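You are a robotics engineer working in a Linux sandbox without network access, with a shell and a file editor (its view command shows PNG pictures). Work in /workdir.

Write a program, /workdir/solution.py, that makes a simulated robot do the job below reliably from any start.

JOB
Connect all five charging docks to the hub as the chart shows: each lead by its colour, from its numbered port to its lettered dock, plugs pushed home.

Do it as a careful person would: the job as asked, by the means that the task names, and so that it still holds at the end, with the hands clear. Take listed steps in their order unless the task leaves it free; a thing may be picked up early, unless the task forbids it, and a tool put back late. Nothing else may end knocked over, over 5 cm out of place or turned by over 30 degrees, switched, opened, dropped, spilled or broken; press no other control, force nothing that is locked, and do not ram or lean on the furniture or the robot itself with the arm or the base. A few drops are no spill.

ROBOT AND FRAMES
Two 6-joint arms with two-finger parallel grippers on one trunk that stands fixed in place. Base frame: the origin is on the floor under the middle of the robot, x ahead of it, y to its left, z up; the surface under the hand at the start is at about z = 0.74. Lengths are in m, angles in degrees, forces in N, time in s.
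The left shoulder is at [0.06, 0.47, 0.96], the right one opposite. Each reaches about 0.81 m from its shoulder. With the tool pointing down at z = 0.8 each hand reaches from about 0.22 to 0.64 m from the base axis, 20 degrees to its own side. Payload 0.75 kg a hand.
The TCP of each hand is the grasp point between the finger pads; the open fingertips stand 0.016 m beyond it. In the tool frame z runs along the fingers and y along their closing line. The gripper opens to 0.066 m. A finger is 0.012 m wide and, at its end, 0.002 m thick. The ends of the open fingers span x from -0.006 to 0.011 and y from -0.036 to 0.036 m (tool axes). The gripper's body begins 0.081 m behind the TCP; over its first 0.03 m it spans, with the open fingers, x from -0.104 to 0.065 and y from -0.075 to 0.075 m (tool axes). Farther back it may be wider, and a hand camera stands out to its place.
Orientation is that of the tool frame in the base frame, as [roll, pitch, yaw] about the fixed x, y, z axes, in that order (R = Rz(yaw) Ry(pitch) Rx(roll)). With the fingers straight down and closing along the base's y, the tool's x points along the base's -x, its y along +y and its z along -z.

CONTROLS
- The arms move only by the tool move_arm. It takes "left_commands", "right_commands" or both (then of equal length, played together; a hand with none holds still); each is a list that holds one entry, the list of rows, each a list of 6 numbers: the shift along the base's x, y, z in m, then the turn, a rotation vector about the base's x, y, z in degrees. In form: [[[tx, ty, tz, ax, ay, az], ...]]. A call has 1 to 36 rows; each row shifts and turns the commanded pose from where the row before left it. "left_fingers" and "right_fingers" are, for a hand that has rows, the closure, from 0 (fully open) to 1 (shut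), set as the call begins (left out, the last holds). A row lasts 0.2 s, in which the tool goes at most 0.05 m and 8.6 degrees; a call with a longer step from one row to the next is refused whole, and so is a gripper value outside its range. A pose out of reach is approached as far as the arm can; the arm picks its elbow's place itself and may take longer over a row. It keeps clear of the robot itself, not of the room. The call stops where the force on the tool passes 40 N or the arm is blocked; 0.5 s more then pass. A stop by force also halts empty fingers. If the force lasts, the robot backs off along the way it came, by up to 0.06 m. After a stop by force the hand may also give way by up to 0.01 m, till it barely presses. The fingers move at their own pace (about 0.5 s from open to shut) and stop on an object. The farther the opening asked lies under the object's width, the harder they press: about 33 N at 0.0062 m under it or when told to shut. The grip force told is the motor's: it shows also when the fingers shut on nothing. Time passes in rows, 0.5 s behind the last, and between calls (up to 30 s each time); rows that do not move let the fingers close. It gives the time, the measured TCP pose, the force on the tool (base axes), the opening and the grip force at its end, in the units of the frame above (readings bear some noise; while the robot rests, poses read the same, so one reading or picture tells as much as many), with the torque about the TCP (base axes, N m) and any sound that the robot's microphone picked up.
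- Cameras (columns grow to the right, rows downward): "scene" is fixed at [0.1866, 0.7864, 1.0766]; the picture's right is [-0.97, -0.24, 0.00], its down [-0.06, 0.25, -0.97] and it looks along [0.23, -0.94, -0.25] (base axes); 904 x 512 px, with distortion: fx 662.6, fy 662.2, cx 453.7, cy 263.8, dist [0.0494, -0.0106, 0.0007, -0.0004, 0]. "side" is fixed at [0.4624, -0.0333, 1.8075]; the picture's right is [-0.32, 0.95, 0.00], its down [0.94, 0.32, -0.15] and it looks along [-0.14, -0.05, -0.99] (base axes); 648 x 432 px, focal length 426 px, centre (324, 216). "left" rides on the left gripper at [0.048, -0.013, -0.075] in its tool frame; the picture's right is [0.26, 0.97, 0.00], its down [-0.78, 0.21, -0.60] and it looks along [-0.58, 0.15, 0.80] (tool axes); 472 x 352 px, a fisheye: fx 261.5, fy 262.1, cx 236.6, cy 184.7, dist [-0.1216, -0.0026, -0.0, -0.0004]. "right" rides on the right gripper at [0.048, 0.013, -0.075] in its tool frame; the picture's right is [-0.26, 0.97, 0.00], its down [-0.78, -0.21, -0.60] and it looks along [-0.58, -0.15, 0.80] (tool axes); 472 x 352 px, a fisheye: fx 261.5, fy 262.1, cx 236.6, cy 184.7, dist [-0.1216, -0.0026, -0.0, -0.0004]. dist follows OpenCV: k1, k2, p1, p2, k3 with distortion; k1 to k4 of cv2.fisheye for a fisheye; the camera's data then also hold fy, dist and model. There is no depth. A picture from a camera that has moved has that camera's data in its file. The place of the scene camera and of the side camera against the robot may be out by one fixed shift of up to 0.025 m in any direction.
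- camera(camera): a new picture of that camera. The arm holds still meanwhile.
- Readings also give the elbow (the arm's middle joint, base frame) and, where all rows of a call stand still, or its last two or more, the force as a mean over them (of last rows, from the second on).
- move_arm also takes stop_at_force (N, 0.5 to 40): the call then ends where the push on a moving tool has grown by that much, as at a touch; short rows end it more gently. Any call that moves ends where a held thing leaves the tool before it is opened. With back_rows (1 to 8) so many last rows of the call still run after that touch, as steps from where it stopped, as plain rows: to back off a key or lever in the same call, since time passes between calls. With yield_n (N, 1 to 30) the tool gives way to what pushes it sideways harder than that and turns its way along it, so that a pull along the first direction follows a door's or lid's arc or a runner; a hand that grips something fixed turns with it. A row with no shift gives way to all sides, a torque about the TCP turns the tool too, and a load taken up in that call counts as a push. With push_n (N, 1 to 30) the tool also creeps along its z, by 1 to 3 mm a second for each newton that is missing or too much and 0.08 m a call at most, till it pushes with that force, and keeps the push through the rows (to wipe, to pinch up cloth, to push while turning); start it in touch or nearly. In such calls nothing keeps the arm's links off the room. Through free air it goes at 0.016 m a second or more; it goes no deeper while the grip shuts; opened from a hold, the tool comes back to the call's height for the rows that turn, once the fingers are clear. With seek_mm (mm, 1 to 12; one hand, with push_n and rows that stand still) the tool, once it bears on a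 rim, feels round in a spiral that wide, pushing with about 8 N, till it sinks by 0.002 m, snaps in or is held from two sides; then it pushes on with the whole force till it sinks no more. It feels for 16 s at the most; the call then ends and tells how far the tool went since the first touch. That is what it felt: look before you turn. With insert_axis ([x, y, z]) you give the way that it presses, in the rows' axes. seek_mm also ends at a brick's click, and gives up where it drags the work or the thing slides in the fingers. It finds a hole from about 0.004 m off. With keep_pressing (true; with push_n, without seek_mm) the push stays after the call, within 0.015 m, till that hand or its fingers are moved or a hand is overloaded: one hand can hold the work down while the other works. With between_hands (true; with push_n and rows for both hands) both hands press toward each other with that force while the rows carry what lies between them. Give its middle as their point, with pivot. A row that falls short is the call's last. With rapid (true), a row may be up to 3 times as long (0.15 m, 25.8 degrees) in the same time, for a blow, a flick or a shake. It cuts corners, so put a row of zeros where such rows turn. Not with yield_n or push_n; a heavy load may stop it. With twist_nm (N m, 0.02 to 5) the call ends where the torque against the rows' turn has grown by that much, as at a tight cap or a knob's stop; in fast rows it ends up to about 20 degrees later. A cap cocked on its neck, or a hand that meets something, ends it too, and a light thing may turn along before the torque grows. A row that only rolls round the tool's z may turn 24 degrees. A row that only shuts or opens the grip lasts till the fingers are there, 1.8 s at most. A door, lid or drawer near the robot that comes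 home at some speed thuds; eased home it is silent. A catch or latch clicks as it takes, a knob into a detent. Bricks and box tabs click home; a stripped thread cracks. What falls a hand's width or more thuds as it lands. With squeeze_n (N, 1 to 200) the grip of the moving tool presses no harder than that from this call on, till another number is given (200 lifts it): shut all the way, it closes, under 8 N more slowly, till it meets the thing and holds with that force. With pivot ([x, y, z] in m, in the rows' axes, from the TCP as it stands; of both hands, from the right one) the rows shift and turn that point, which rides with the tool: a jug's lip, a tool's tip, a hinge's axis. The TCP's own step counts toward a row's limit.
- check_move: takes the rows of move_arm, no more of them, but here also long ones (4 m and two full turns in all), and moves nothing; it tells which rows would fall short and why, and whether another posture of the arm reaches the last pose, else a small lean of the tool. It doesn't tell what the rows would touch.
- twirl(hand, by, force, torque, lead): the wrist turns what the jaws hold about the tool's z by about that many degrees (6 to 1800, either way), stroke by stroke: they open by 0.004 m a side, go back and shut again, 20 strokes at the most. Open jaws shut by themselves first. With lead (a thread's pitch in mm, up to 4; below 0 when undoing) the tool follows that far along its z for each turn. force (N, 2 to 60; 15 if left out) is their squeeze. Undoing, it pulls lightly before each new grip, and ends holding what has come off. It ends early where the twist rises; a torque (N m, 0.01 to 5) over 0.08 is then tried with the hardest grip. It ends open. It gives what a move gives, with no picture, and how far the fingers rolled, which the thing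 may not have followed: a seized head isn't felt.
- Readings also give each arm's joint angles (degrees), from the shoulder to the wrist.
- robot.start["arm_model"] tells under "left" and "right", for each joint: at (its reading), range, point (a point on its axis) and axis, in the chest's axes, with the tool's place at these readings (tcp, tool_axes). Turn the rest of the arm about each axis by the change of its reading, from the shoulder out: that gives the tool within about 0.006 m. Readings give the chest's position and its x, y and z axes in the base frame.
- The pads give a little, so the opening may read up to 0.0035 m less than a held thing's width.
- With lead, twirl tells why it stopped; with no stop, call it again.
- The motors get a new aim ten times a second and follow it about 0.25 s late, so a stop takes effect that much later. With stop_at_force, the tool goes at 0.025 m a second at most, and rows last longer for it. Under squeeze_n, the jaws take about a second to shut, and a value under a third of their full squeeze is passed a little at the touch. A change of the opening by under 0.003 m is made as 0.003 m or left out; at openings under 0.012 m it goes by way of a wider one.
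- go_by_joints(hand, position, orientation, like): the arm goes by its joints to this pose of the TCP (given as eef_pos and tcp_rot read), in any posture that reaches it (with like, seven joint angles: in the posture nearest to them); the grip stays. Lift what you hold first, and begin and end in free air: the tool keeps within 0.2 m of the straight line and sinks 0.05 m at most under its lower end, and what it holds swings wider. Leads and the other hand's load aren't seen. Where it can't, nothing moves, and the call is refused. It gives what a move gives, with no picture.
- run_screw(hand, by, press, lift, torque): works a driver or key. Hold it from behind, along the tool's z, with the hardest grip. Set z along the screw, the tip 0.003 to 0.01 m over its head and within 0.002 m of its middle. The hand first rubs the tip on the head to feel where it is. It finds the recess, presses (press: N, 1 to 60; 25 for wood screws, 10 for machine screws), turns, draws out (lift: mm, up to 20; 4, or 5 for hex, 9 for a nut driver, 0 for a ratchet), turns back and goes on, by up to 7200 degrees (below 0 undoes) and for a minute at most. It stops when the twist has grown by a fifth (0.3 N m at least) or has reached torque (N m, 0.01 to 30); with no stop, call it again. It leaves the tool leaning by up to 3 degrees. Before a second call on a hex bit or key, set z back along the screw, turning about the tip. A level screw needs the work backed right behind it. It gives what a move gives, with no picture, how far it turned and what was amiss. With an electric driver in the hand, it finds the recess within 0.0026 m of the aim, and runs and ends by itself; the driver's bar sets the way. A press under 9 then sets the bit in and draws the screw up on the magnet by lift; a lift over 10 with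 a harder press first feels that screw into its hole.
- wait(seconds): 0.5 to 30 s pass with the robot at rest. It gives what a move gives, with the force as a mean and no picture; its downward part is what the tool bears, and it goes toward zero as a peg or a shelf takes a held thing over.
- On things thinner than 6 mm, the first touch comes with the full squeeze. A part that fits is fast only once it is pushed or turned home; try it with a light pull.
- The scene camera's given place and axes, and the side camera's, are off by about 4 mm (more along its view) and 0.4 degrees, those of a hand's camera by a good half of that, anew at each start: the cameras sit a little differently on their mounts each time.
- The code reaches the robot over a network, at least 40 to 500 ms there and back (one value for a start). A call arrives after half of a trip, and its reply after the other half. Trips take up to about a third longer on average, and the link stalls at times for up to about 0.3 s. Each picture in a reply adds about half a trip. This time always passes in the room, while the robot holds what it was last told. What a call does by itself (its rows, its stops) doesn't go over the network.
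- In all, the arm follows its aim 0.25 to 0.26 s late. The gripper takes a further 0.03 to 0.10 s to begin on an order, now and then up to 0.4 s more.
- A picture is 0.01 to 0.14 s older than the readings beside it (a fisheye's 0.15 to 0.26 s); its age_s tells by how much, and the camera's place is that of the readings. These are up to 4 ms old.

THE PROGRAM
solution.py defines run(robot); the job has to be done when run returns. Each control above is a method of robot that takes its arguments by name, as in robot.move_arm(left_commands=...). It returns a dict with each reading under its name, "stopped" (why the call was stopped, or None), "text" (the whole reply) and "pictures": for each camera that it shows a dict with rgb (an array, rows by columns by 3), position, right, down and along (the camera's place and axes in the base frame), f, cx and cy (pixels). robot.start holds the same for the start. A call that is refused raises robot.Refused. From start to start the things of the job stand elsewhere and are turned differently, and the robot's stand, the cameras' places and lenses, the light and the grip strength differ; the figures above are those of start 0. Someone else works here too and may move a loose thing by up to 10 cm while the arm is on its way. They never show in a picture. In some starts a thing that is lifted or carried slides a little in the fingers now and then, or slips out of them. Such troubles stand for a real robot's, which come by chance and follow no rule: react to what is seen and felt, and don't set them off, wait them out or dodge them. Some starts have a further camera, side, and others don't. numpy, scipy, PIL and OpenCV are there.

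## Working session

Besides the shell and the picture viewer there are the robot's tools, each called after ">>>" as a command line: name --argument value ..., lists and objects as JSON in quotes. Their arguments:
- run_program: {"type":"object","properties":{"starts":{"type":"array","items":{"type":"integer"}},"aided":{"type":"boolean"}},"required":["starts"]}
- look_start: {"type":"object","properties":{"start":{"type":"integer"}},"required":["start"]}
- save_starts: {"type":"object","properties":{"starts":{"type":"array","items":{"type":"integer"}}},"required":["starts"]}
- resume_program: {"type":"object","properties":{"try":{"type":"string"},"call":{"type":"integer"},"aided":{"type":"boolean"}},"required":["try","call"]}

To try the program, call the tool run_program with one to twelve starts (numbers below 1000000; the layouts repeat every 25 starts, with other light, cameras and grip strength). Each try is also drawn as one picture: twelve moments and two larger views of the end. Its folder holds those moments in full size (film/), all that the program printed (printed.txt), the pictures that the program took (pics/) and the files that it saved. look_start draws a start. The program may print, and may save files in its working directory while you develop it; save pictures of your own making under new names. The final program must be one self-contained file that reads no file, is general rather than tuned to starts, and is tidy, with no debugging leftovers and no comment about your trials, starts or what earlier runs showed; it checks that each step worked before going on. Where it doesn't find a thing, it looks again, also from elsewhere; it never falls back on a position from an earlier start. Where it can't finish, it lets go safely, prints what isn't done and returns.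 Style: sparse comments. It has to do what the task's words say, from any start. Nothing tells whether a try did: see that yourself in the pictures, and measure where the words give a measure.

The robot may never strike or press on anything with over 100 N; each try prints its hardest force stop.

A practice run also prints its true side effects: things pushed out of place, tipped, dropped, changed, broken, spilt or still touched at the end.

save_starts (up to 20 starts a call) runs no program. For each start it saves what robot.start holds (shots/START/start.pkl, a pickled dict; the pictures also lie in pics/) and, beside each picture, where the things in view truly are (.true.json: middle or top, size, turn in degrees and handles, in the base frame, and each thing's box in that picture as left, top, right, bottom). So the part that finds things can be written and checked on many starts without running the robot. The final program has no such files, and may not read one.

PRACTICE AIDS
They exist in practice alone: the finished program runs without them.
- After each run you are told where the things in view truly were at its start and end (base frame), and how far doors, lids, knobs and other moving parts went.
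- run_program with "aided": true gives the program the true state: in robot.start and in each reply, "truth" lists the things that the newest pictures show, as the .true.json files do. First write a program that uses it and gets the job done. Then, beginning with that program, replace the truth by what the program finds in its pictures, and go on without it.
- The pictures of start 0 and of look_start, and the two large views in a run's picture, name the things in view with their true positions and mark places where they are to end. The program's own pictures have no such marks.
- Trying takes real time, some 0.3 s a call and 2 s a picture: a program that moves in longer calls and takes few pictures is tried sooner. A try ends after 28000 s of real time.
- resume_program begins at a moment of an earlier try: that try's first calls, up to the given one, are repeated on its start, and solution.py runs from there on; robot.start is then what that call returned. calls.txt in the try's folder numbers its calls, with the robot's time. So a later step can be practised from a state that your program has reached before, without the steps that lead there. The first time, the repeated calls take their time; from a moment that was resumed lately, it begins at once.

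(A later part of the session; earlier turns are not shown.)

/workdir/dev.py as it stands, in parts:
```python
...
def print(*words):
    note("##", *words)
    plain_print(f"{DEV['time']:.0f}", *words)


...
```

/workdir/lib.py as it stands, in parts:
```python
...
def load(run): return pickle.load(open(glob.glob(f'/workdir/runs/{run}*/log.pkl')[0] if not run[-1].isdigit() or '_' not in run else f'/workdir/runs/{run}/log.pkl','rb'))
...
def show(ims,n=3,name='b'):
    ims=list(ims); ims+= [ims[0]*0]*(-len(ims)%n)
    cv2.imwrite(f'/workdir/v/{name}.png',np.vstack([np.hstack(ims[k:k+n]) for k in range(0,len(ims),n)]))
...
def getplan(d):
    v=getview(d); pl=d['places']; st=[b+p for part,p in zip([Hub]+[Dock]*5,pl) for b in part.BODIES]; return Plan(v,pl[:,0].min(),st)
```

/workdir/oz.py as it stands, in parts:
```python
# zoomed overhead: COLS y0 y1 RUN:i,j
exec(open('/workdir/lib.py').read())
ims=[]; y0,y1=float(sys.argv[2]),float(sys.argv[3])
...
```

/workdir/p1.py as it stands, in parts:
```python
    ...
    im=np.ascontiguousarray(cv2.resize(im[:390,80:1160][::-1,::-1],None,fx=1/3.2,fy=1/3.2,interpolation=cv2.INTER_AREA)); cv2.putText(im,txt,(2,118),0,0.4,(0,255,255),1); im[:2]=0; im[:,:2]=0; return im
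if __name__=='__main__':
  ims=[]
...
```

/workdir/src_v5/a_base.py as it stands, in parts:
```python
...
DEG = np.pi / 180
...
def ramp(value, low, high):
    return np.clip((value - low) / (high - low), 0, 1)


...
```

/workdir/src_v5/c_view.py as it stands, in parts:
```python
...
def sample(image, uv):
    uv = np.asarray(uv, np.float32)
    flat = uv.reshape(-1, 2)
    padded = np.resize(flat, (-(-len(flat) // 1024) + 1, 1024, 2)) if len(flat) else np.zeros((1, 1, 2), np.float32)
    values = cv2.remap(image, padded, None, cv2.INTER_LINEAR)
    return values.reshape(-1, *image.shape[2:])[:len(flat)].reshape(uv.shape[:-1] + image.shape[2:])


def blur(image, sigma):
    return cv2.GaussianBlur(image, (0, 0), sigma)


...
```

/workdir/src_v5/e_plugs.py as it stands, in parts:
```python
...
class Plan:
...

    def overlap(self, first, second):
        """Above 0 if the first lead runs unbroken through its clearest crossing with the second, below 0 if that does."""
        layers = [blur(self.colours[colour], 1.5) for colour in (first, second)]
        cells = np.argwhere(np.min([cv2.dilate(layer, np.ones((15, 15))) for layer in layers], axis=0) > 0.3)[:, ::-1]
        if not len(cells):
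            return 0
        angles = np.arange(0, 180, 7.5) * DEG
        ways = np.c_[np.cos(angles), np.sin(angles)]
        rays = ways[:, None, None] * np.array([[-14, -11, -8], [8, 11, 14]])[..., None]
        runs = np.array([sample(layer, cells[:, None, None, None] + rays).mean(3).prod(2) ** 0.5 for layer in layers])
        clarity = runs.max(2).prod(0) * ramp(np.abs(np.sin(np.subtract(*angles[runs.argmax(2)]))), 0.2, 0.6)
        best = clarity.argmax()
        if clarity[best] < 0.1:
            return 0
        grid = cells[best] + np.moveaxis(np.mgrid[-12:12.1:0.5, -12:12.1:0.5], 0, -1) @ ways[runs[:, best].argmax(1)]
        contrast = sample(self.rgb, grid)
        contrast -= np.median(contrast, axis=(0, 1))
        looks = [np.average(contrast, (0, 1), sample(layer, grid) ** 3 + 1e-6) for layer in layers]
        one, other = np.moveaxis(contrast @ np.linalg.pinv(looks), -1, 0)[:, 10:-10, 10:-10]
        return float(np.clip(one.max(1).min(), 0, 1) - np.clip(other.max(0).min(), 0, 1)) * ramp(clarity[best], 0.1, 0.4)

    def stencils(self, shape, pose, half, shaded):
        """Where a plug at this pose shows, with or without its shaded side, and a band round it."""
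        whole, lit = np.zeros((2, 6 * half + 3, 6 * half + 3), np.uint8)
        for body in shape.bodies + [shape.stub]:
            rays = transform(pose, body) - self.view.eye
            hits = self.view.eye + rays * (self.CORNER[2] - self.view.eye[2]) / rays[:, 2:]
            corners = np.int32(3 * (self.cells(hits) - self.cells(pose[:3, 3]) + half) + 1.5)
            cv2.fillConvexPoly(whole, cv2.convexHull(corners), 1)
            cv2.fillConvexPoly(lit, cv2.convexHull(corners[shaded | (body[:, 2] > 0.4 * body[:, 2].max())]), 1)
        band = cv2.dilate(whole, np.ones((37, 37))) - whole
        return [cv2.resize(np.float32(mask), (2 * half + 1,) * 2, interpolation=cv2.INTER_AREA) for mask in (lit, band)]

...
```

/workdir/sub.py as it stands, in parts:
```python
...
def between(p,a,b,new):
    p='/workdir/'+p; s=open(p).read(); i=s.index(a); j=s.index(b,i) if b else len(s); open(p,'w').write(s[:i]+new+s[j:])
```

>>> run_program --starts '[51,53,56,58,61,63,64,65,67,68,72,74]' --aided true

```text
start 51: the program ran to its end; ended at 88 s after 48 calls; force stops 0; side effects: none; picture: runs/021_start51/film.png
truly, at the start (base frame, m): red lead middle [0.353, 0.127, 0.743]; red flat plug middle [0.474, 0.134, 0.745], turned -111.0 degrees; red round plug middle [0.454, 0.045, 0.746], turned -108.0 degrees; blue lead middle [0.326, -0.411, 0.742]; blue flat plug middle [0.451, -0.407, 0.745], turned -109.0 degrees; blue round plug middle [0.422, -0.492, 0.746], turned -109.0 degrees; yellow lead middle [0.345, 0.017, 0.742]; yellow flat plug middle [0.47, -0.004, 0.745], turned -122.0 degrees; yellow round plug middle [0.422, -0.08, 0.746], turned -122.0 degrees; green lead middle [0.311, 0.236, 0.742]; green flat plug middle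 [0.435, 0.222, 0.745], turned -118.0 degrees; green round plug middle [0.391, 0.136, 0.746], turned -118.0 degrees; white lead middle [0.276, -0.253, 0.742]; white flat plug middle [0.395, -0.214, 0.745], turned -93.0 degrees; white round plug middle [0.391, -0.304, 0.746], turned -93.0 degrees; docked battery middle [0.572, -0.315, 0.805], turned -90.0 degrees
truly, at the end (base frame, m): red lead middle [0.353, 0.127, 0.743]; red flat plug middle [0.474, 0.134, 0.745], turned -111.0 degrees; red round plug middle [0.454, 0.045, 0.746], turned -108.0 degrees; blue lead middle [0.326, -0.411, 0.742]; blue flat plug middle [0.451, -0.407, 0.745], turned -109.0 degrees; blue round plug middle [0.422, -0.492, 0.746], turned -109.0 degrees; yellow lead middle [0.345, 0.017, 0.742]; yellow flat plug middle [0.47, -0.004, 0.745], turned -122.0 degrees; yellow round plug middle [0.422, -0.08, 0.746], turned -122.0 degrees; green lead middle [0.311, 0.236, 0.742]; green flat plug middle [0.435, 0.222, 0.745], turned -118.0 degrees; green round plug middle [0.391, 0.136, 0.746], turned -118.0 degrees; white lead middle [0.276, -0.253, 0.742]; white flat plug middle [0.395, -0.214, 0.745], turned -93.0 degrees; white round plug middle [0.391, -0.304, 0.746], turned -93.0 degrees; docked battery middle [0.572, -0.405, 0.805], turned -90.0 degrees
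88 calls 48 time 87.7 cpu 16.150399298

start 53: the program ran to its end; ended at 96 s after 49 calls; force stops 0; side effects: none; picture: runs/021_start53/film.png
truly, at the start (base frame, m): red lead middle [0.259, 0.095, 0.743]; red flat plug middle [0.384, 0.104, 0.745], turned -106.0 degrees; red round plug middle [0.357, 0.019, 0.746], turned -108.0 degrees; blue lead middle [0.346, -0.319, 0.744]; blue flat plug middle [0.472, -0.34, 0.745], turned -120.0 degrees; blue round plug middle [0.424, -0.414, 0.746], turned -122.0 degrees; yellow lead middle [0.357, 0.081, 0.742]; yellow flat plug middle [0.475, 0.104, 0.745], turned -104.0 degrees; yellow round plug middle [0.468, 0.014, 0.746], turned -100.0 degrees; green lead middle [0.36, 0.344, 0.742]; green flat plug middle [0.482, 0.375, 0.745], turned -97.0 degrees; green round plug middle [0.471, 0.286, 0.746], turned -97.0 degrees; white lead middle [0.34, -0.256, 0.742]; white flat plug middle [0.437, -0.175, 0.745], turned -72.0 degrees; white round plug middle [0.465, -0.261, 0.746], turned -73.0 degrees; docked battery middle [0.572, -0.175, 0.805], turned -90.0 degrees
truly, at the end (base frame, m): red lead middle [0.259, 0.095, 0.743]; red flat plug middle [0.384, 0.104, 0.745], turned -106.0 degrees; red round plug middle [0.357, 0.019, 0.746], turned -108.0 degrees; blue lead middle [0.346, -0.319, 0.744]; blue flat plug middle [0.472, -0.34, 0.745], turned -120.0 degrees; blue round plug middle [0.424, -0.414, 0.746], turned -122.0 degrees; yellow lead middle [0.357, 0.081, 0.742]; yellow flat plug middle [0.475, 0.104, 0.745], turned -104.0 degrees; yellow round plug middle [0.468, 0.014, 0.746], turned -100.0 degrees; green lead middle [0.36, 0.344, 0.742]; green flat plug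 middle [0.482, 0.375, 0.745], turned -97.0 degrees; green round plug middle [0.471, 0.286, 0.746], turned -97.0 degrees; white lead middle [0.34, -0.256, 0.742]; white flat plug middle [0.437, -0.175, 0.745], turned -72.0 degrees; white round plug middle [0.465, -0.261, 0.746], turned -73.0 degrees; docked battery middle [0.572, -0.355, 0.805], turned -90.0 degrees
96 calls 49 time 96.2 cpu 15.651589983

start 56: the program ran to its end; ended at 65 s after 38 calls; force stops 0; side effects: none; picture: runs/021_start56/film.png
truly, at the start (base frame, m): red lead middle [0.283, 0.036, 0.742]; red flat plug middle [0.366, 0.129, 0.745], turned -63.0 degrees; red round plug middle [0.407, 0.049, 0.746], turned -63.0 degrees; blue lead middle [0.33, -0.301, 0.742]; blue flat plug middle [0.453, -0.327, 0.745], turned -123.0 degrees; blue round plug middle [0.404, -0.403, 0.746], turned -123.0 degrees; yellow lead middle [0.32, -0.104, 0.742]; yellow flat plug middle [0.401, -0.009, 0.745], turned -61.0 degrees; yellow round plug middle [0.444, -0.087, 0.746], turned -61.0 degrees; green lead middle [0.323, 0.364, 0.742]; green flat plug middle [0.442, 0.327, 0.745], turned -128.0 degrees; green round plug middle [0.386, 0.256, 0.746], turned -128.0 degrees; white lead middle [0.273, -0.175, 0.743]; white flat plug middle [0.339, -0.069, 0.745], turned -53.0 degrees; white round plug middle [0.394, -0.14, 0.746], turned -53.0 degrees; docked battery middle [0.572, -0.265, 0.805], turned -90.0 degrees
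truly, at the end (base frame, m): red lead middle [0.283, 0.036, 0.742]; red flat plug middle [0.366, 0.129, 0.745], turned -63.0 degrees; red round plug middle [0.407, 0.049, 0.746], turned -63.0 degrees; blue lead middle [0.33, -0.301, 0.742]; blue flat plug middle [0.453, -0.327, 0.745], turned -123.0 degrees; blue round plug middle [0.404, -0.403, 0.746], turned -123.0 degrees; yellow lead middle [0.32, -0.104, 0.742]; yellow flat plug middle [0.401, -0.009, 0.745], turned -61.0 degrees; yellow round plug middle [0.444, -0.087, 0.746], turned -61.0 degrees; green lead middle [0.323, 0.364, 0.742]; green flat plug middle [0.442, 0.327, 0.745], turned -128.0 degrees; green round plug middle [0.386, 0.256, 0.746], turned -128.0 degrees; white lead middle [0.273, -0.175, 0.743]; white flat plug middle [0.339, -0.069, 0.745], turned -53.0 degrees; white round plug middle [0.394, -0.14, 0.746], turned -53.0 degrees; docked battery middle [0.572, -0.355, 0.805], turned -90.0 degrees
65 calls 38 time 64.6 cpu 12.864009404

start 58: the program ran to its end; ended at 98 s after 48 calls; force stops 0; side effects: none; picture: runs/021_start58/film.png
truly, at the start (base frame, m): red lead middle [0.308, -0.056, 0.742]; red flat plug middle [0.395, 0.035, 0.745], turned -68.0 degrees; red round plug middle [0.428, -0.043, 0.746], turned -62.0 degrees; blue lead middle [0.348, -0.372, 0.742]; blue flat plug middle [0.455, -0.307, 0.745], turned -79.0 degrees; blue round plug middle [0.472, -0.395, 0.746], turned -79.0 degrees; yellow lead middle [0.342, -0.06, 0.743]; yellow flat plug middle [0.46, -0.006, 0.745], turned -91.0 degrees; yellow round plug middle [0.456, -0.099, 0.746], turned -81.0 degrees; green lead middle [0.361, 0.34, 0.742]; green flat plug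 middle [0.485, 0.322, 0.745], turned -119.0 degrees; green round plug middle [0.442, 0.244, 0.746], turned -119.0 degrees; white lead middle [0.289, -0.282, 0.742]; white flat plug middle [0.365, -0.183, 0.745], turned -58.0 degrees; white round plug middle [0.413, -0.259, 0.746], turned -58.0 degrees; docked battery middle [0.572, 0.16, 0.805], turned -90.0 degrees
truly, at the end (base frame, m): red lead middle [0.308, -0.056, 0.742]; red flat plug middle [0.395, 0.035, 0.745], turned -68.0 degrees; red round plug middle [0.428, -0.043, 0.746], turned -62.0 degrees; blue lead middle [0.348, -0.372, 0.742]; blue flat plug middle [0.455, -0.307, 0.745], turned -79.0 degrees; blue round plug middle [0.472, -0.395, 0.746], turned -79.0 degrees; yellow lead middle [0.342, -0.06, 0.743]; yellow flat plug middle [0.46, -0.006, 0.745], turned -91.0 degrees; yellow round plug middle [0.456, -0.099, 0.746], turned -81.0 degrees; green lead middle [0.361, 0.34, 0.742]; green flat plug middle [0.485, 0.322, 0.745], turned -119.0 degrees; green round plug middle [0.442, 0.244, 0.746], turned -119.0 degrees; white lead middle [0.289, -0.282, 0.742]; white flat plug middle [0.365, -0.183, 0.745], turned -58.0 degrees; white round plug middle [0.413, -0.259, 0.746], turned -58.0 degrees; docked battery middle [0.572, -0.355, 0.805], turned -90.0 degrees
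98 calls 48 time 97.8 cpu 16.40184875

start 61: the program ran to its end; ended at 99 s after 49 calls; force stops 0; side effects: none; picture: runs/021_start61/film.png
truly, at the start (base frame, m): red lead middle [0.337, 0.148, 0.743]; red flat plug middle [0.459, 0.137, 0.745], turned -112.0 degrees; red round plug middle [0.424, 0.055, 0.746], turned -116.0 degrees; blue lead middle [0.262, -0.306, 0.742]; blue flat plug middle [0.351, -0.219, 0.745], turned -67.0 degrees; blue round plug middle [0.387, -0.301, 0.746], turned -67.0 degrees; yellow lead middle [0.294, -0.052, 0.742]; yellow flat plug middle [0.414, -0.02, 0.745], turned -96.0 degrees; yellow round plug middle [0.405, -0.109, 0.746], turned -96.0 degrees; green lead middle [0.354, 0.185, 0.743]; green flat plug middle [0.414, 0.295, 0.745], turned -50.0 degrees; green round plug middle [0.472, 0.226, 0.746], turned -52.0 degrees; white lead middle [0.365, -0.179, 0.744]; white flat plug middle [0.477, -0.125, 0.745], turned -86.0 degrees; white round plug middle [0.483, -0.214, 0.746], turned -86.0 degrees; docked battery middle [0.572, 0.16, 0.805], turned -90.0 degrees
truly, at the end (base frame, m): red lead middle [0.337, 0.148, 0.743]; red flat plug middle [0.459, 0.137, 0.745], turned -112.0 degrees; red round plug middle [0.424, 0.055, 0.746], turned -116.0 degrees; blue lead middle [0.262, -0.306, 0.742]; blue flat plug middle [0.351, -0.219, 0.745], turned -67.0 degrees; blue round plug middle [0.387, -0.301, 0.746], turned -67.0 degrees; yellow lead middle [0.294, -0.052, 0.742]; yellow flat plug middle [0.414, -0.02, 0.745], turned -96.0 degrees; yellow round plug middle [0.405, -0.109, 0.746], turned -96.0 degrees; green lead middle [0.354, 0.185, 0.743]; green flat plug middle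 [0.414, 0.295, 0.745], turned -50.0 degrees; green round plug middle [0.472, 0.226, 0.746], turned -52.0 degrees; white lead middle [0.365, -0.179, 0.744]; white flat plug middle [0.477, -0.125, 0.745], turned -86.0 degrees; white round plug middle [0.483, -0.214, 0.746], turned -86.0 degrees; docked battery middle [0.572, -0.355, 0.805], turned -90.0 degrees
99 calls 49 time 98.6 cpu 16.109377784

start 63: the program ran to its end; ended at 63 s after 38 calls; force stops 0; side effects: none; picture: runs/021_start63/film.png
truly, at the start (base frame, m): red lead middle [0.311, 0.145, 0.743]; red flat plug middle [0.435, 0.126, 0.745], turned -120.0 degrees; red round plug middle [0.389, 0.049, 0.746], turned -120.0 degrees; blue lead middle [0.311, -0.441, 0.742]; blue flat plug middle [0.404, -0.357, 0.745], turned -69.0 degrees; blue round plug middle [0.437, -0.441, 0.746], turned -69.0 degrees; yellow lead middle [0.337, -0.12, 0.742]; yellow flat plug middle [0.428, -0.033, 0.745], turned -67.0 degrees; yellow round plug middle [0.463, -0.117, 0.746], turned -67.0 degrees; green lead middle [0.327, 0.198, 0.743]; green flat plug middle [0.417, 0.278, 0.745], turned -73.0 degrees; green round plug middle [0.457, 0.197, 0.746], turned -70.0 degrees; white lead middle [0.298, -0.268, 0.742]; white flat plug middle [0.376, -0.17, 0.745], turned -59.0 degrees; white round plug middle [0.422, -0.247, 0.746], turned -59.0 degrees; docked battery middle [0.572, -0.175, 0.805], turned -90.0 degrees
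truly, at the end (base frame, m): red lead middle [0.311, 0.145, 0.743]; red flat plug middle [0.435, 0.126, 0.745], turned -120.0 degrees; red round plug middle [0.389, 0.049, 0.746], turned -120.0 degrees; blue lead middle [0.311, -0.441, 0.742]; blue flat plug middle [0.404, -0.357, 0.745], turned -69.0 degrees; blue round plug middle [0.437, -0.441, 0.746], turned -69.0 degrees; yellow lead middle [0.337, -0.12, 0.742]; yellow flat plug middle [0.428, -0.033, 0.745], turned -67.0 degrees; yellow round plug middle [0.463, -0.117, 0.746], turned -67.0 degrees; green lead middle [0.327, 0.198, 0.743]; green flat plug middle [0.417, 0.278, 0.745], turned -73.0 degrees; green round plug middle [0.457, 0.197, 0.746], turned -70.0 degrees; white lead middle [0.298, -0.268, 0.742]; white flat plug middle [0.376, -0.17, 0.745], turned -59.0 degrees; white round plug middle [0.422, -0.247, 0.746], turned -59.0 degrees; docked battery middle [0.572, -0.355, 0.805], turned -90.0 degrees
63 calls 38 time 63.3 cpu 13.228282713

start 64: the program ran to its end; ended at 105 s after 60 calls; force stops 0; side effects: none; picture: runs/021_start64/film.png
truly, at the start (base frame, m): red lead middle [0.266, 0.048, 0.742]; red flat plug middle [0.37, 0.124, 0.745], turned -71.0 degrees; red round plug middle [0.386, 0.037, 0.746], turned -77.0 degrees; blue lead middle [0.301, -0.284, 0.742]; blue flat plug middle [0.429, -0.304, 0.745], turned -124.0 degrees; blue round plug middle [0.378, -0.378, 0.746], turned -125.0 degrees; yellow lead middle [0.314, -0.057, 0.742]; yellow flat plug middle [0.436, -0.033, 0.745], turned -101.0 degrees; yellow round plug middle [0.421, -0.122, 0.746], turned -100.0 degrees; green lead middle [0.321, 0.2, 0.742]; green flat plug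 middle [0.4, 0.296, 0.745], turned -61.0 degrees; green round plug middle [0.445, 0.218, 0.746], turned -61.0 degrees; white lead middle [0.271, -0.168, 0.742]; white flat plug middle [0.395, -0.179, 0.745], turned -116.0 degrees; white round plug middle [0.356, -0.26, 0.746], turned -116.0 degrees; docked battery middle [0.572, -0.265, 0.805], turned -90.0 degrees
truly, at the end (base frame, m): red lead middle [0.266, 0.048, 0.742]; red flat plug middle [0.37, 0.124, 0.745], turned -71.0 degrees; red round plug middle [0.386, 0.037, 0.746], turned -77.0 degrees; blue lead middle [0.301, -0.284, 0.742]; blue flat plug middle [0.429, -0.304, 0.745], turned -124.0 degrees; blue round plug middle [0.378, -0.378, 0.746], turned -125.0 degrees; yellow lead middle [0.314, -0.057, 0.742]; yellow flat plug middle [0.436, -0.033, 0.745], turned -101.0 degrees; yellow round plug middle [0.421, -0.122, 0.746], turned -100.0 degrees; green lead middle [0.321, 0.2, 0.742]; green flat plug middle [0.4, 0.296, 0.745], turned -61.0 degrees; green round plug middle [0.445, 0.218, 0.746], turned -61.0 degrees; white lead middle [0.271, -0.168, 0.742]; white flat plug middle [0.395, -0.179, 0.745], turned -116.0 degrees; white round plug middle [0.356, -0.26, 0.746], turned -116.0 degrees; docked battery middle [0.572, -0.355, 0.805], turned -90.0 degrees
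104 calls 60 time 104.4 cpu 18.558431436

start 65: the program ran to its end; ended at 91 s after 49 calls; force stops 0; side effects: none; picture: runs/021_start65/film.png
truly, at the start (base frame, m): red lead middle [0.299, 0.109, 0.743]; red flat plug middle [0.41, 0.169, 0.745], turned -83.0 degrees; red round plug middle [0.419, 0.08, 0.746], turned -84.0 degrees; blue lead middle [0.325, -0.34, 0.742]; blue flat plug middle [0.447, -0.37, 0.745], turned -125.0 degrees; blue round plug middle [0.396, -0.444, 0.746], turned -125.0 degrees; yellow lead middle [0.318, -0.049, 0.744]; yellow flat plug middle [0.423, 0.018, 0.745], turned -78.0 degrees; yellow round plug middle [0.442, -0.071, 0.746], turned -79.0 degrees; green lead middle [0.368, 0.158, 0.742]; green flat plug middle [0.487, 0.199, 0.745], turned -92.0 degrees; green round plug middle [0.484, 0.109, 0.746], turned -92.0 degrees; white lead middle [0.306, -0.125, 0.742]; white flat plug middle [0.429, -0.147, 0.745], turned -119.0 degrees; white round plug middle [0.383, -0.224, 0.746], turned -121.0 degrees; docked battery middle [0.572, 0.16, 0.805], turned -90.0 degrees
truly, at the end (base frame, m): red lead middle [0.299, 0.109, 0.743]; red flat plug middle [0.41, 0.169, 0.745], turned -83.0 degrees; red round plug middle [0.419, 0.08, 0.746], turned -84.0 degrees; blue lead middle [0.325, -0.34, 0.742]; blue flat plug middle [0.447, -0.37, 0.745], turned -125.0 degrees; blue round plug middle [0.396, -0.444, 0.746], turned -125.0 degrees; yellow lead middle [0.318, -0.049, 0.744]; yellow flat plug middle [0.423, 0.018, 0.745], turned -78.0 degrees; yellow round plug middle [0.442, -0.071, 0.746], turned -79.0 degrees; green lead middle [0.368, 0.158, 0.742]; green flat plug middle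 [0.487, 0.199, 0.745], turned -92.0 degrees; green round plug middle [0.484, 0.109, 0.746], turned -92.0 degrees; white lead middle [0.306, -0.125, 0.742]; white flat plug middle [0.429, -0.147, 0.745], turned -119.0 degrees; white round plug middle [0.383, -0.224, 0.746], turned -121.0 degrees; docked battery middle [0.572, -0.355, 0.805], turned -90.0 degrees
90 calls 49 time 90.4 cpu 16.115341821

start 67: the program ran to its end; ended at 76 s after 38 calls; force stops 0; side effects: none; picture: runs/021_start67/film.png
truly, at the start (base frame, m): red lead middle [0.317, 0.138, 0.742]; red flat plug middle [0.44, 0.157, 0.745], turned -102.0 degrees; red round plug middle [0.421, 0.069, 0.746], turned -105.0 degrees; blue lead middle [0.261, -0.36, 0.742]; blue flat plug middle [0.385, -0.344, 0.745], turned -104.0 degrees; blue round plug middle [0.364, -0.432, 0.746], turned -104.0 degrees; yellow lead middle [0.358, 0.111, 0.743]; yellow flat plug middle [0.489, 0.111, 0.745], turned -105.0 degrees; yellow round plug middle [0.446, 0.029, 0.746], turned -110.0 degrees; green lead middle [0.291, 0.279, 0.742]; green flat plug middle [0.402, 0.338, 0.745], turned -83.0 degrees; green round plug middle [0.413, 0.249, 0.746], turned -83.0 degrees; white lead middle [0.338, -0.176, 0.742]; white flat plug middle [0.452, -0.124, 0.745], turned -87.0 degrees; white round plug middle [0.458, -0.214, 0.746], turned -87.0 degrees; docked battery middle [0.572, -0.265, 0.805], turned -90.0 degrees
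truly, at the end (base frame, m): red lead middle [0.317, 0.138, 0.742]; red flat plug middle [0.44, 0.157, 0.745], turned -102.0 degrees; red round plug middle [0.421, 0.069, 0.746], turned -105.0 degrees; blue lead middle [0.261, -0.36, 0.742]; blue flat plug middle [0.385, -0.344, 0.745], turned -104.0 degrees; blue round plug middle [0.364, -0.432, 0.746], turned -104.0 degrees; yellow lead middle [0.358, 0.111, 0.743]; yellow flat plug middle [0.489, 0.111, 0.745], turned -105.0 degrees; yellow round plug middle [0.446, 0.029, 0.746], turned -110.0 degrees; green lead middle [0.291, 0.279, 0.742]; green flat plug middle [0.402, 0.338, 0.745], turned -83.0 degrees; green round plug middle [0.413, 0.249, 0.746], turned -83.0 degrees; white lead middle [0.338, -0.176, 0.742]; white flat plug middle [0.452, -0.124, 0.745], turned -87.0 degrees; white round plug middle [0.458, -0.214, 0.746], turned -87.0 degrees; docked battery middle [0.572, -0.355, 0.805], turned -90.0 degrees
76 calls 38 time 75.5 cpu 13.301835724

start 68: the program ran to its end; ended at 85 s after 49 calls; force stops 0; side effects: none; picture: runs/021_start68/film.png
truly, at the start (base frame, m): red lead middle [0.362, 0.081, 0.743]; red flat plug middle [0.472, 0.134, 0.745], turned -87.0 degrees; red round plug middle [0.485, 0.044, 0.746], turned -89.0 degrees; blue lead middle [0.273, -0.13, 0.742]; blue flat plug middle [0.395, -0.104, 0.745], turned -99.0 degrees; blue round plug middle [0.382, -0.193, 0.746], turned -99.0 degrees; yellow lead middle [0.362, 0.056, 0.742]; yellow flat plug middle [0.485, 0.09, 0.745], turned -94.0 degrees; yellow round plug middle [0.471, 0.001, 0.746], turned -94.0 degrees; green lead middle [0.342, 0.321, 0.742]; green flat plug middle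 [0.466, 0.305, 0.745], turned -118.0 degrees; green round plug middle [0.424, 0.225, 0.746], turned -118.0 degrees; white lead middle [0.349, -0.131, 0.743]; white flat plug middle [0.466, -0.097, 0.745], turned -92.0 degrees; white round plug middle [0.464, -0.187, 0.746], turned -92.0 degrees; docked battery middle [0.572, 0.35, 0.805], turned -90.0 degrees
truly, at the end (base frame, m): red lead middle [0.362, 0.081, 0.743]; red flat plug middle [0.472, 0.134, 0.745], turned -87.0 degrees; red round plug middle [0.485, 0.044, 0.746], turned -89.0 degrees; blue lead middle [0.273, -0.13, 0.742]; blue flat plug middle [0.395, -0.104, 0.745], turned -99.0 degrees; blue round plug middle [0.382, -0.193, 0.746], turned -99.0 degrees; yellow lead middle [0.362, 0.056, 0.742]; yellow flat plug middle [0.485, 0.09, 0.745], turned -94.0 degrees; yellow round plug middle [0.471, 0.001, 0.746], turned -94.0 degrees; green lead middle [0.342, 0.321, 0.742]; green flat plug middle [0.466, 0.305, 0.745], turned -118.0 degrees; green round plug middle [0.424, 0.225, 0.746], turned -118.0 degrees; white lead middle [0.349, -0.131, 0.743]; white flat plug middle [0.466, -0.097, 0.745], turned -92.0 degrees; white round plug middle [0.464, -0.187, 0.746], turned -92.0 degrees; docked battery middle [0.572, 0.35, 0.805], turned -90.0 degrees
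85 calls 49 time 85.1 cpu 16.882171737

start 72: the program ran to its end; ended at 63 s after 38 calls; force stops 0; side effects: none; picture: runs/021_start72/film.png
truly, at the start (base frame, m): red lead middle [0.278, 0.182, 0.745]; red flat plug middle [0.409, 0.152, 0.745], turned -117.0 degrees; red round plug middle [0.34, 0.081, 0.746], turned -124.0 degrees; blue lead middle [0.266, -0.436, 0.742]; blue flat plug middle [0.344, -0.339, 0.745], turned -60.0 degrees; blue round plug middle [0.389, -0.417, 0.746], turned -60.0 degrees; yellow lead middle [0.286, -0.041, 0.742]; yellow flat plug middle [0.409, -0.016, 0.745], turned -100.0 degrees; yellow round plug middle [0.394, -0.105, 0.746], turned -100.0 degrees; green lead middle [0.274, 0.208, 0.742]; green flat plug middle [0.346, 0.309, 0.745], turned -55.0 degrees; green round plug middle [0.398, 0.235, 0.746], turned -58.0 degrees; white lead middle [0.306, -0.272, 0.742]; white flat plug middle [0.393, -0.182, 0.745], turned -65.0 degrees; white round plug middle [0.431, -0.264, 0.746], turned -65.0 degrees; docked battery middle [0.572, 0.16, 0.805], turned -90.0 degrees
truly, at the end (base frame, m): red lead middle [0.278, 0.182, 0.745]; red flat plug middle [0.409, 0.152, 0.745], turned -117.0 degrees; red round plug middle [0.34, 0.081, 0.746], turned -124.0 degrees; blue lead middle [0.266, -0.436, 0.742]; blue flat plug middle [0.344, -0.339, 0.745], turned -60.0 degrees; blue round plug middle [0.389, -0.417, 0.746], turned -60.0 degrees; yellow lead middle [0.286, -0.041, 0.742]; yellow flat plug middle [0.409, -0.016, 0.745], turned -100.0 degrees; yellow round plug middle [0.394, -0.105, 0.746], turned -100.0 degrees; green lead middle [0.274, 0.208, 0.742]; green flat plug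 middle [0.346, 0.309, 0.745], turned -55.0 degrees; green round plug middle [0.398, 0.235, 0.746], turned -58.0 degrees; white lead middle [0.306, -0.272, 0.742]; white flat plug middle [0.393, -0.182, 0.745], turned -65.0 degrees; white round plug middle [0.431, -0.264, 0.746], turned -65.0 degrees; docked battery middle [0.572, -0.355, 0.805], turned -90.0 degrees
63 calls 38 time 62.6 cpu 12.187558136

start 74: the program ran to its end; ended at 86 s after 49 calls; force stops 0; side effects: none; picture: runs/021_start74/film.png
truly, at the start (base frame, m): red lead middle [0.278, 0.112, 0.742]; red flat plug middle [0.402, 0.121, 0.745], turned -107.0 degrees; red round plug middle [0.377, 0.035, 0.746], turned -107.0 degrees; blue lead middle [0.336, -0.232, 0.743]; blue flat plug middle [0.462, -0.212, 0.745], turned -99.0 degrees; blue round plug middle [0.438, -0.299, 0.746], turned -96.0 degrees; yellow lead middle [0.321, -0.044, 0.742]; yellow flat plug middle [0.444, -0.027, 0.745], turned -103.0 degrees; yellow round plug middle [0.424, -0.115, 0.746], turned -103.0 degrees; green lead middle [0.331, 0.157, 0.744]; green flat plug middle [0.413, 0.227, 0.745], turned -54.0 degrees; green round plug middle [0.466, 0.154, 0.746], turned -54.0 degrees; white lead middle [0.296, -0.233, 0.743]; white flat plug middle [0.392, -0.155, 0.745], turned -77.0 degrees; white round plug middle [0.426, -0.253, 0.746], turned -80.0 degrees; docked battery middle [0.572, 0.16, 0.805], turned -90.0 degrees
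truly, at the end (base frame, m): red lead middle [0.278, 0.112, 0.742]; red flat plug middle [0.402, 0.121, 0.745], turned -107.0 degrees; red round plug middle [0.377, 0.035, 0.746], turned -107.0 degrees; blue lead middle [0.336, -0.232, 0.743]; blue flat plug middle [0.462, -0.212, 0.745], turned -99.0 degrees; blue round plug middle [0.438, -0.299, 0.746], turned -96.0 degrees; yellow lead middle [0.321, -0.044, 0.742]; yellow flat plug middle [0.444, -0.027, 0.745], turned -103.0 degrees; yellow round plug middle [0.424, -0.115, 0.746], turned -103.0 degrees; green lead middle [0.331, 0.157, 0.744]; green flat plug middle [0.413, 0.227, 0.745], turned -54.0 degrees; green round plug middle [0.466, 0.154, 0.746], turned -54.0 degrees; white lead middle [0.296, -0.233, 0.743]; white flat plug middle [0.392, -0.155, 0.745], turned -77.0 degrees; white round plug middle [0.426, -0.253, 0.746], turned -80.0 degrees; docked battery middle [0.572, -0.355, 0.805], turned -90.0 degrees
86 calls 49 time 86.0 cpu 16.533710457
```

```bash
cd /workdir; grep "^pair" runs/021_*/notes.txt | sed 's/runs.021_//; s/.notes.txt:pair//'; cat > y3.py <<'E'
exec(open('/workdir/lib.py').read())
def pairs(pat='021'):
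    for f in sorted(glob.glob(f'/workdir/runs/{pat}_*/notes.txt')):
        run=f.split('/')[-2]; D=None
        for l in open(f):
            if l.startswith('pair'):
                w=l.split(None,5); D=D or load(run)
                yield run,w[1],w[2],int(w[4])/1000,[D['views'][i] for i in eval(w[5]) if i is not None]
def crop(P,y,k=1.25,h=0.125):
    c=int((y+.62)*1000); im=np.where(P.valid[...,None],P.rgb,P.rgb*0.5)[40:360,c-int(h*1000):c+int(h*1000)][::-1,::-1,::-1]
    return cv2.resize((np.clip(im/255,0,1)**0.75*255).astype(np.uint8),None,fx=k,fy=k,interpolation=cv2.INTER_CUBIC)
if __name__=='__main__':
    ims=[]
    for run,a,b,y,V in pairs():
        im=crop(getplan(V[0]),y); cv2.putText(im,f'{int(run[9:])%25} {a} {b}',(4,390),0,0.6,(0,255,255),2); ims.append(im)
    show(ims,6)
E
python3 y3.py
```

```text
start51 yellow red 7 76 [9, 10, 11, 12, 13]
start51 red green 13 164 [14, 15, 16, 17, 18]
start53 white blue 10 -282 [9, 10, 11, 12, 13]
start53 yellow red 15 72 [14, 15, 16, 17, 18]
start56 yellow white 13 -122 [9, 10, 11, 12, 13]
start58 yellow red 25 -54 [9, 10, 11, 12, 13]
start58 white blue 4 -345 [14, 15, 16, 17, 18]
start61 white blue 8 -225 [9, 10, 11, 12, 13]
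start61 red green 15 174 [14, 15, 16, 17, 18]
start63 red green 11 166 [9, 10, 11, 12, 13]
start64 yellow white 2 -101 [9, 10, 11, 12, 13]
start64 yellow red 4 1 [14, 15, 16, 17, 18]
start64 white blue 13 -238 [19, 20, 21, 22, 23]
start65 yellow white 10 -90 [9, 10, 11, 12, 13]
start65 red green 15 134 [14, 15, 16, 17, 18]
start67 yellow red 16 117 [9, 10, 11, 12, 13]
start68 yellow red 20 72 [9, 10, 11, 12, 13]
start68 white blue 24 -144 [14, 15, 16, 17, 18]
start72 red green 17 192 [9, 10, 11, 12, 13]
start74 white blue 23 -239 [9, 10, 11, 12, 13]
start74 red green 19 109 [14, 15, 16, 17, 18]
```

View /workdir/v/b.png

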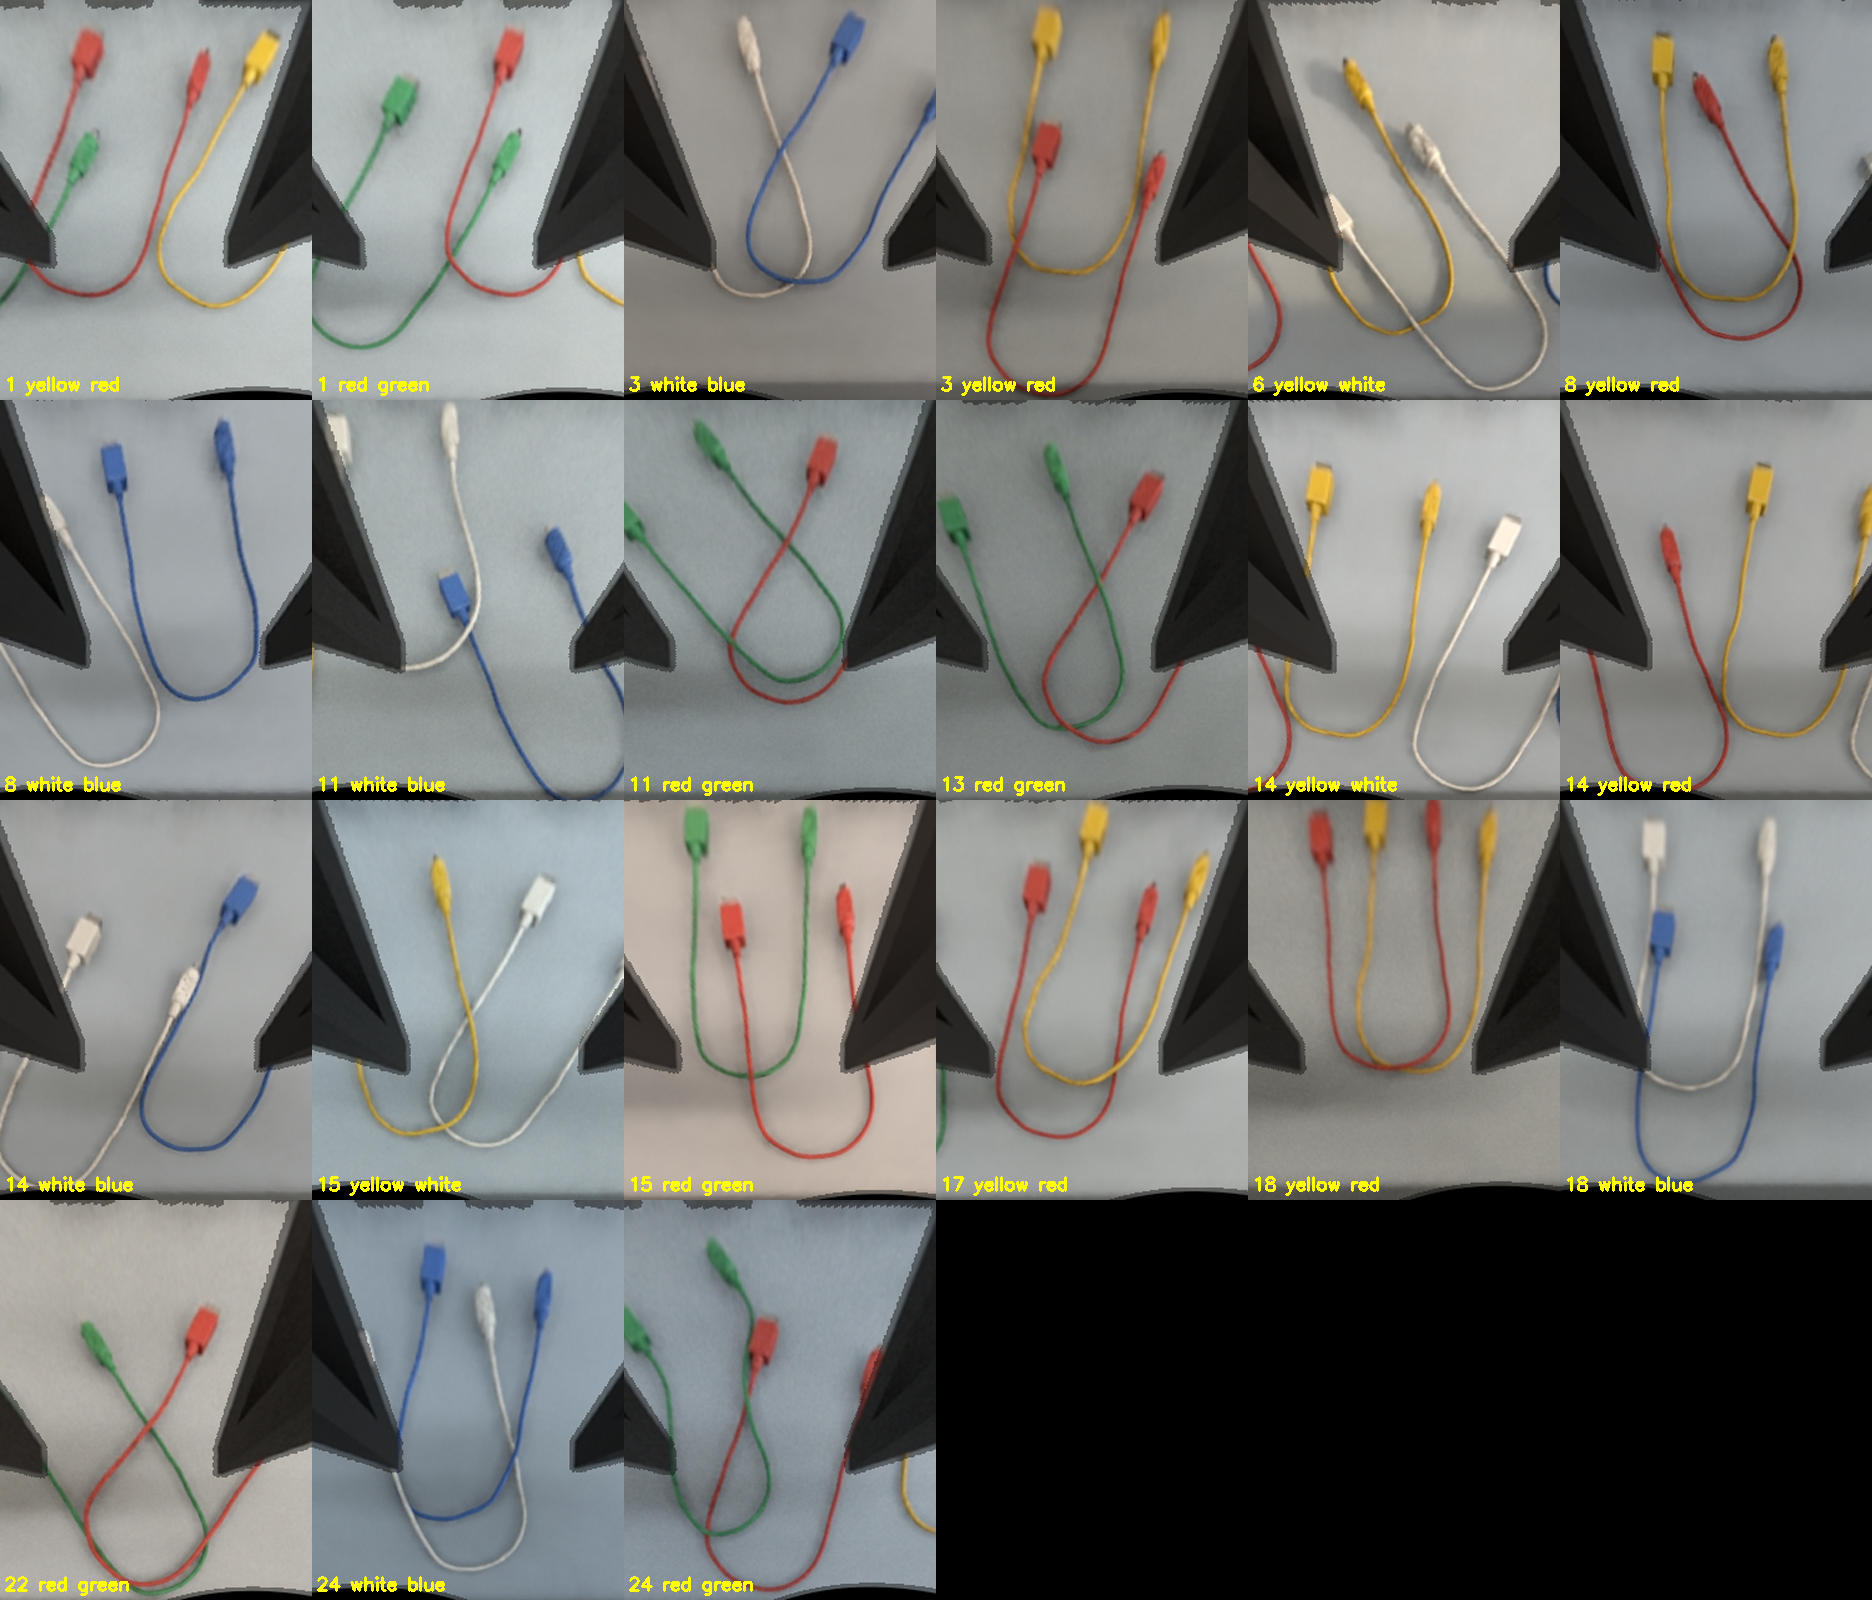

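```bash
cd /workdir; python3 - <<'E'
from sub import *
between('src/e_plugs.py','    def overlap(self, first, second):','    def stencils(','''    def crossings(self, first, second):
        """Where two leads cross, each place with a value: above 0 if the first runs unbroken, below 0 if the second."""
        layers = [blur(self.colours[colour], 1.5) for colour in (first, second)]
        cells = np.argwhere(np.min([cv2.dilate(layer, np.ones((15, 15))) for layer in layers], axis=0) > 0.3)[:, ::-1]
        if not len(cells):
            return []
        angles, found = np.arange(0, 180, 7.5) * DEG, []
        ways = np.c_[np.cos(angles), np.sin(angles)]
        rays = ways[:, None, None] * np.array([[-14, -11, -8], [8, 11, 14]])[..., None]
        runs = np.array([sample(layer, cells[:, None, None, None] + rays).mean(3).prod(2) ** 0.5 for layer in layers])
        clarity = runs.max(2).prod(0) * ramp(np.abs(np.sin(np.subtract(*angles[runs.argmax(2)]))), 0.2, 0.6)
        while clarity.max() > 0.1:
            best = clarity.argmax()
            grid = cells[best] + np.moveaxis(np.mgrid[-12:12.1:0.5, -12:12.1:0.5], 0, -1) @ ways[runs[:, best].argmax(1)]
            contrast = sample(self.rgb, grid)
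            contrast -= np.median(contrast, axis=(0, 1))
            looks = [np.average(contrast, (0, 1), sample(layer, grid) ** 3 + 1e-6) for layer in layers]
            one, other = np.moveaxis(contrast @ np.linalg.pinv(looks), -1, 0)[:, 10:-10, 10:-10]
            lead = np.clip(one.max(1).min(), 0, 1) - np.clip(other.max(0).min(), 0, 1)
            found.append((self.GRID[cells[best, 1], cells[best, 0], :2], float(lead * ramp(clarity[best], 0.1, 0.4))))
            clarity[np.linalg.norm(cells - cells[best], axis=1) < 25] = 0
        return found

''')
E
cat > y4.py <<'E'
exec(open('/workdir/y3.py').read().split("if __name__")[0])
for run,a,b,y,V in pairs(sys.argv[1] if len(sys.argv)>1 else '021'):
    print(int(run[9:])%25,a[0],b[0],' | '.join(' '.join(f'({p[0]*100:.0f},{p[1]*100:.0f}){e:+.2f}' for p,e in sorted(getplan(d).crossings(a,b),key=lambda c:-c[0][0])) for d in V))
E
python3 y4.py
```

```text
1 y r  |  |  |  | 
1 r g (30,18)+0.87 | (30,18)+1.00 | (30,18)+0.79 | (30,18)+0.95 | (30,18)+0.82
3 w b (39,-28)-0.90 (29,-29)-0.80 | (39,-28)-1.00 (29,-29)-1.00 | (39,-28)-0.93 (29,-29)-1.00 | (39,-28)-1.00 (29,-29)-1.00 | (39,-28)-0.81 (29,-29)-0.78
3 y r (31,13)-0.72 | (31,13)-0.74 |  | (32,13)-0.81 | (31,13)-0.61
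6 y w (27,-7)+0.21 (25,-13)-1.00 | (25,-13)-0.89 | (25,-13)-0.89 |  | (25,-13)-0.90
8 y r (31,-11)+1.00 | (30,-11)+0.31 | (31,-11)+1.00 | (31,-11)+1.00 | (31,-11)+1.00
8 w b  |  |  |  | 
11 w b (33,-22)+0.91 (20,-34)+0.23 (20,-29)+0.45 | (33,-22)+1.00 (20,-34)+0.19 (20,-29)+0.10 (19,-32)-0.18 | (33,-22)+0.86 (20,-34)+0.31 (19,-31)-0.46 | (36,-22)-0.00 (33,-23)+0.83 | (33,-22)+0.86
11 r g (40,17)+0.87 (31,21)-0.81 | (40,17)+1.00 (32,21)-0.99 | (40,17)+0.98 (31,21)-0.57 | (40,17)+1.00 (31,21)-1.00 | (40,17)+1.00 (32,21)-0.76
13 r g (36,16)-0.93 (25,18)+1.00 | (36,16)-0.84 (25,18)+1.00 | (36,16)-0.88 (25,18)+0.96 | (36,16)-1.00 | (36,16)-0.75 (25,18)+1.00
14 y w  |  |  |  | 
14 y r  |  |  |  | 
14 w b  |  |  |  | 
15 y w (34,-9)+1.00 (25,-7)+0.86 | (34,-9)+0.95 (25,-7)+1.00 | (34,-9)+1.00 (25,-7)+0.95 | (34,-9)+1.00 | (34,-9)+1.00 (25,-7)+1.00
15 r g (29,16)+0.71 | (29,16)+1.00 | (29,16)+0.30 | (29,16)+0.96 | (29,16)+1.00
17 y r (30,10)+1.00 | (30,10)+1.00 | (30,10)+0.91 | (30,10)+1.00 | (30,10)+1.00
18 y r (30,8)+0.00 | (30,8)-0.06 | (30,8)+0.00 | (30,8)+0.00 | (30,8)-0.42
18 w b  | (30,-8)+0.96 |  | (30,-8)+0.85 | (21,-9)+0.02 (21,-14)+0.01
22 r g (33,20)+1.00 (24,25)+0.21 (24,15)+1.00 (21,22)+0.01 | (33,20)+1.00 (24,24)+0.22 (24,15)+1.00 | (33,20)+0.90 (24,25)+0.30 (24,15)+1.00 (20,21)+0.13 | (33,20)+1.00 (24,25)+0.13 | (33,20)+0.92 (24,25)+0.26 (24,15)+1.00 (21,22)+0.06
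24 w b (30,-28)-1.00 | (30,-27)-0.54 | (30,-28)-0.73 | (30,-28)-1.00 | (30,-28)-0.59
24 r g (35,13)-0.42 (25,17)-0.91 | (35,14)-0.34 (25,17)-0.94 | (35,14)-0.60 (25,17)-0.84 | (34,14)-0.61 (25,17)-0.95 | (35,13)-0.39 (25,17)-0.76
```

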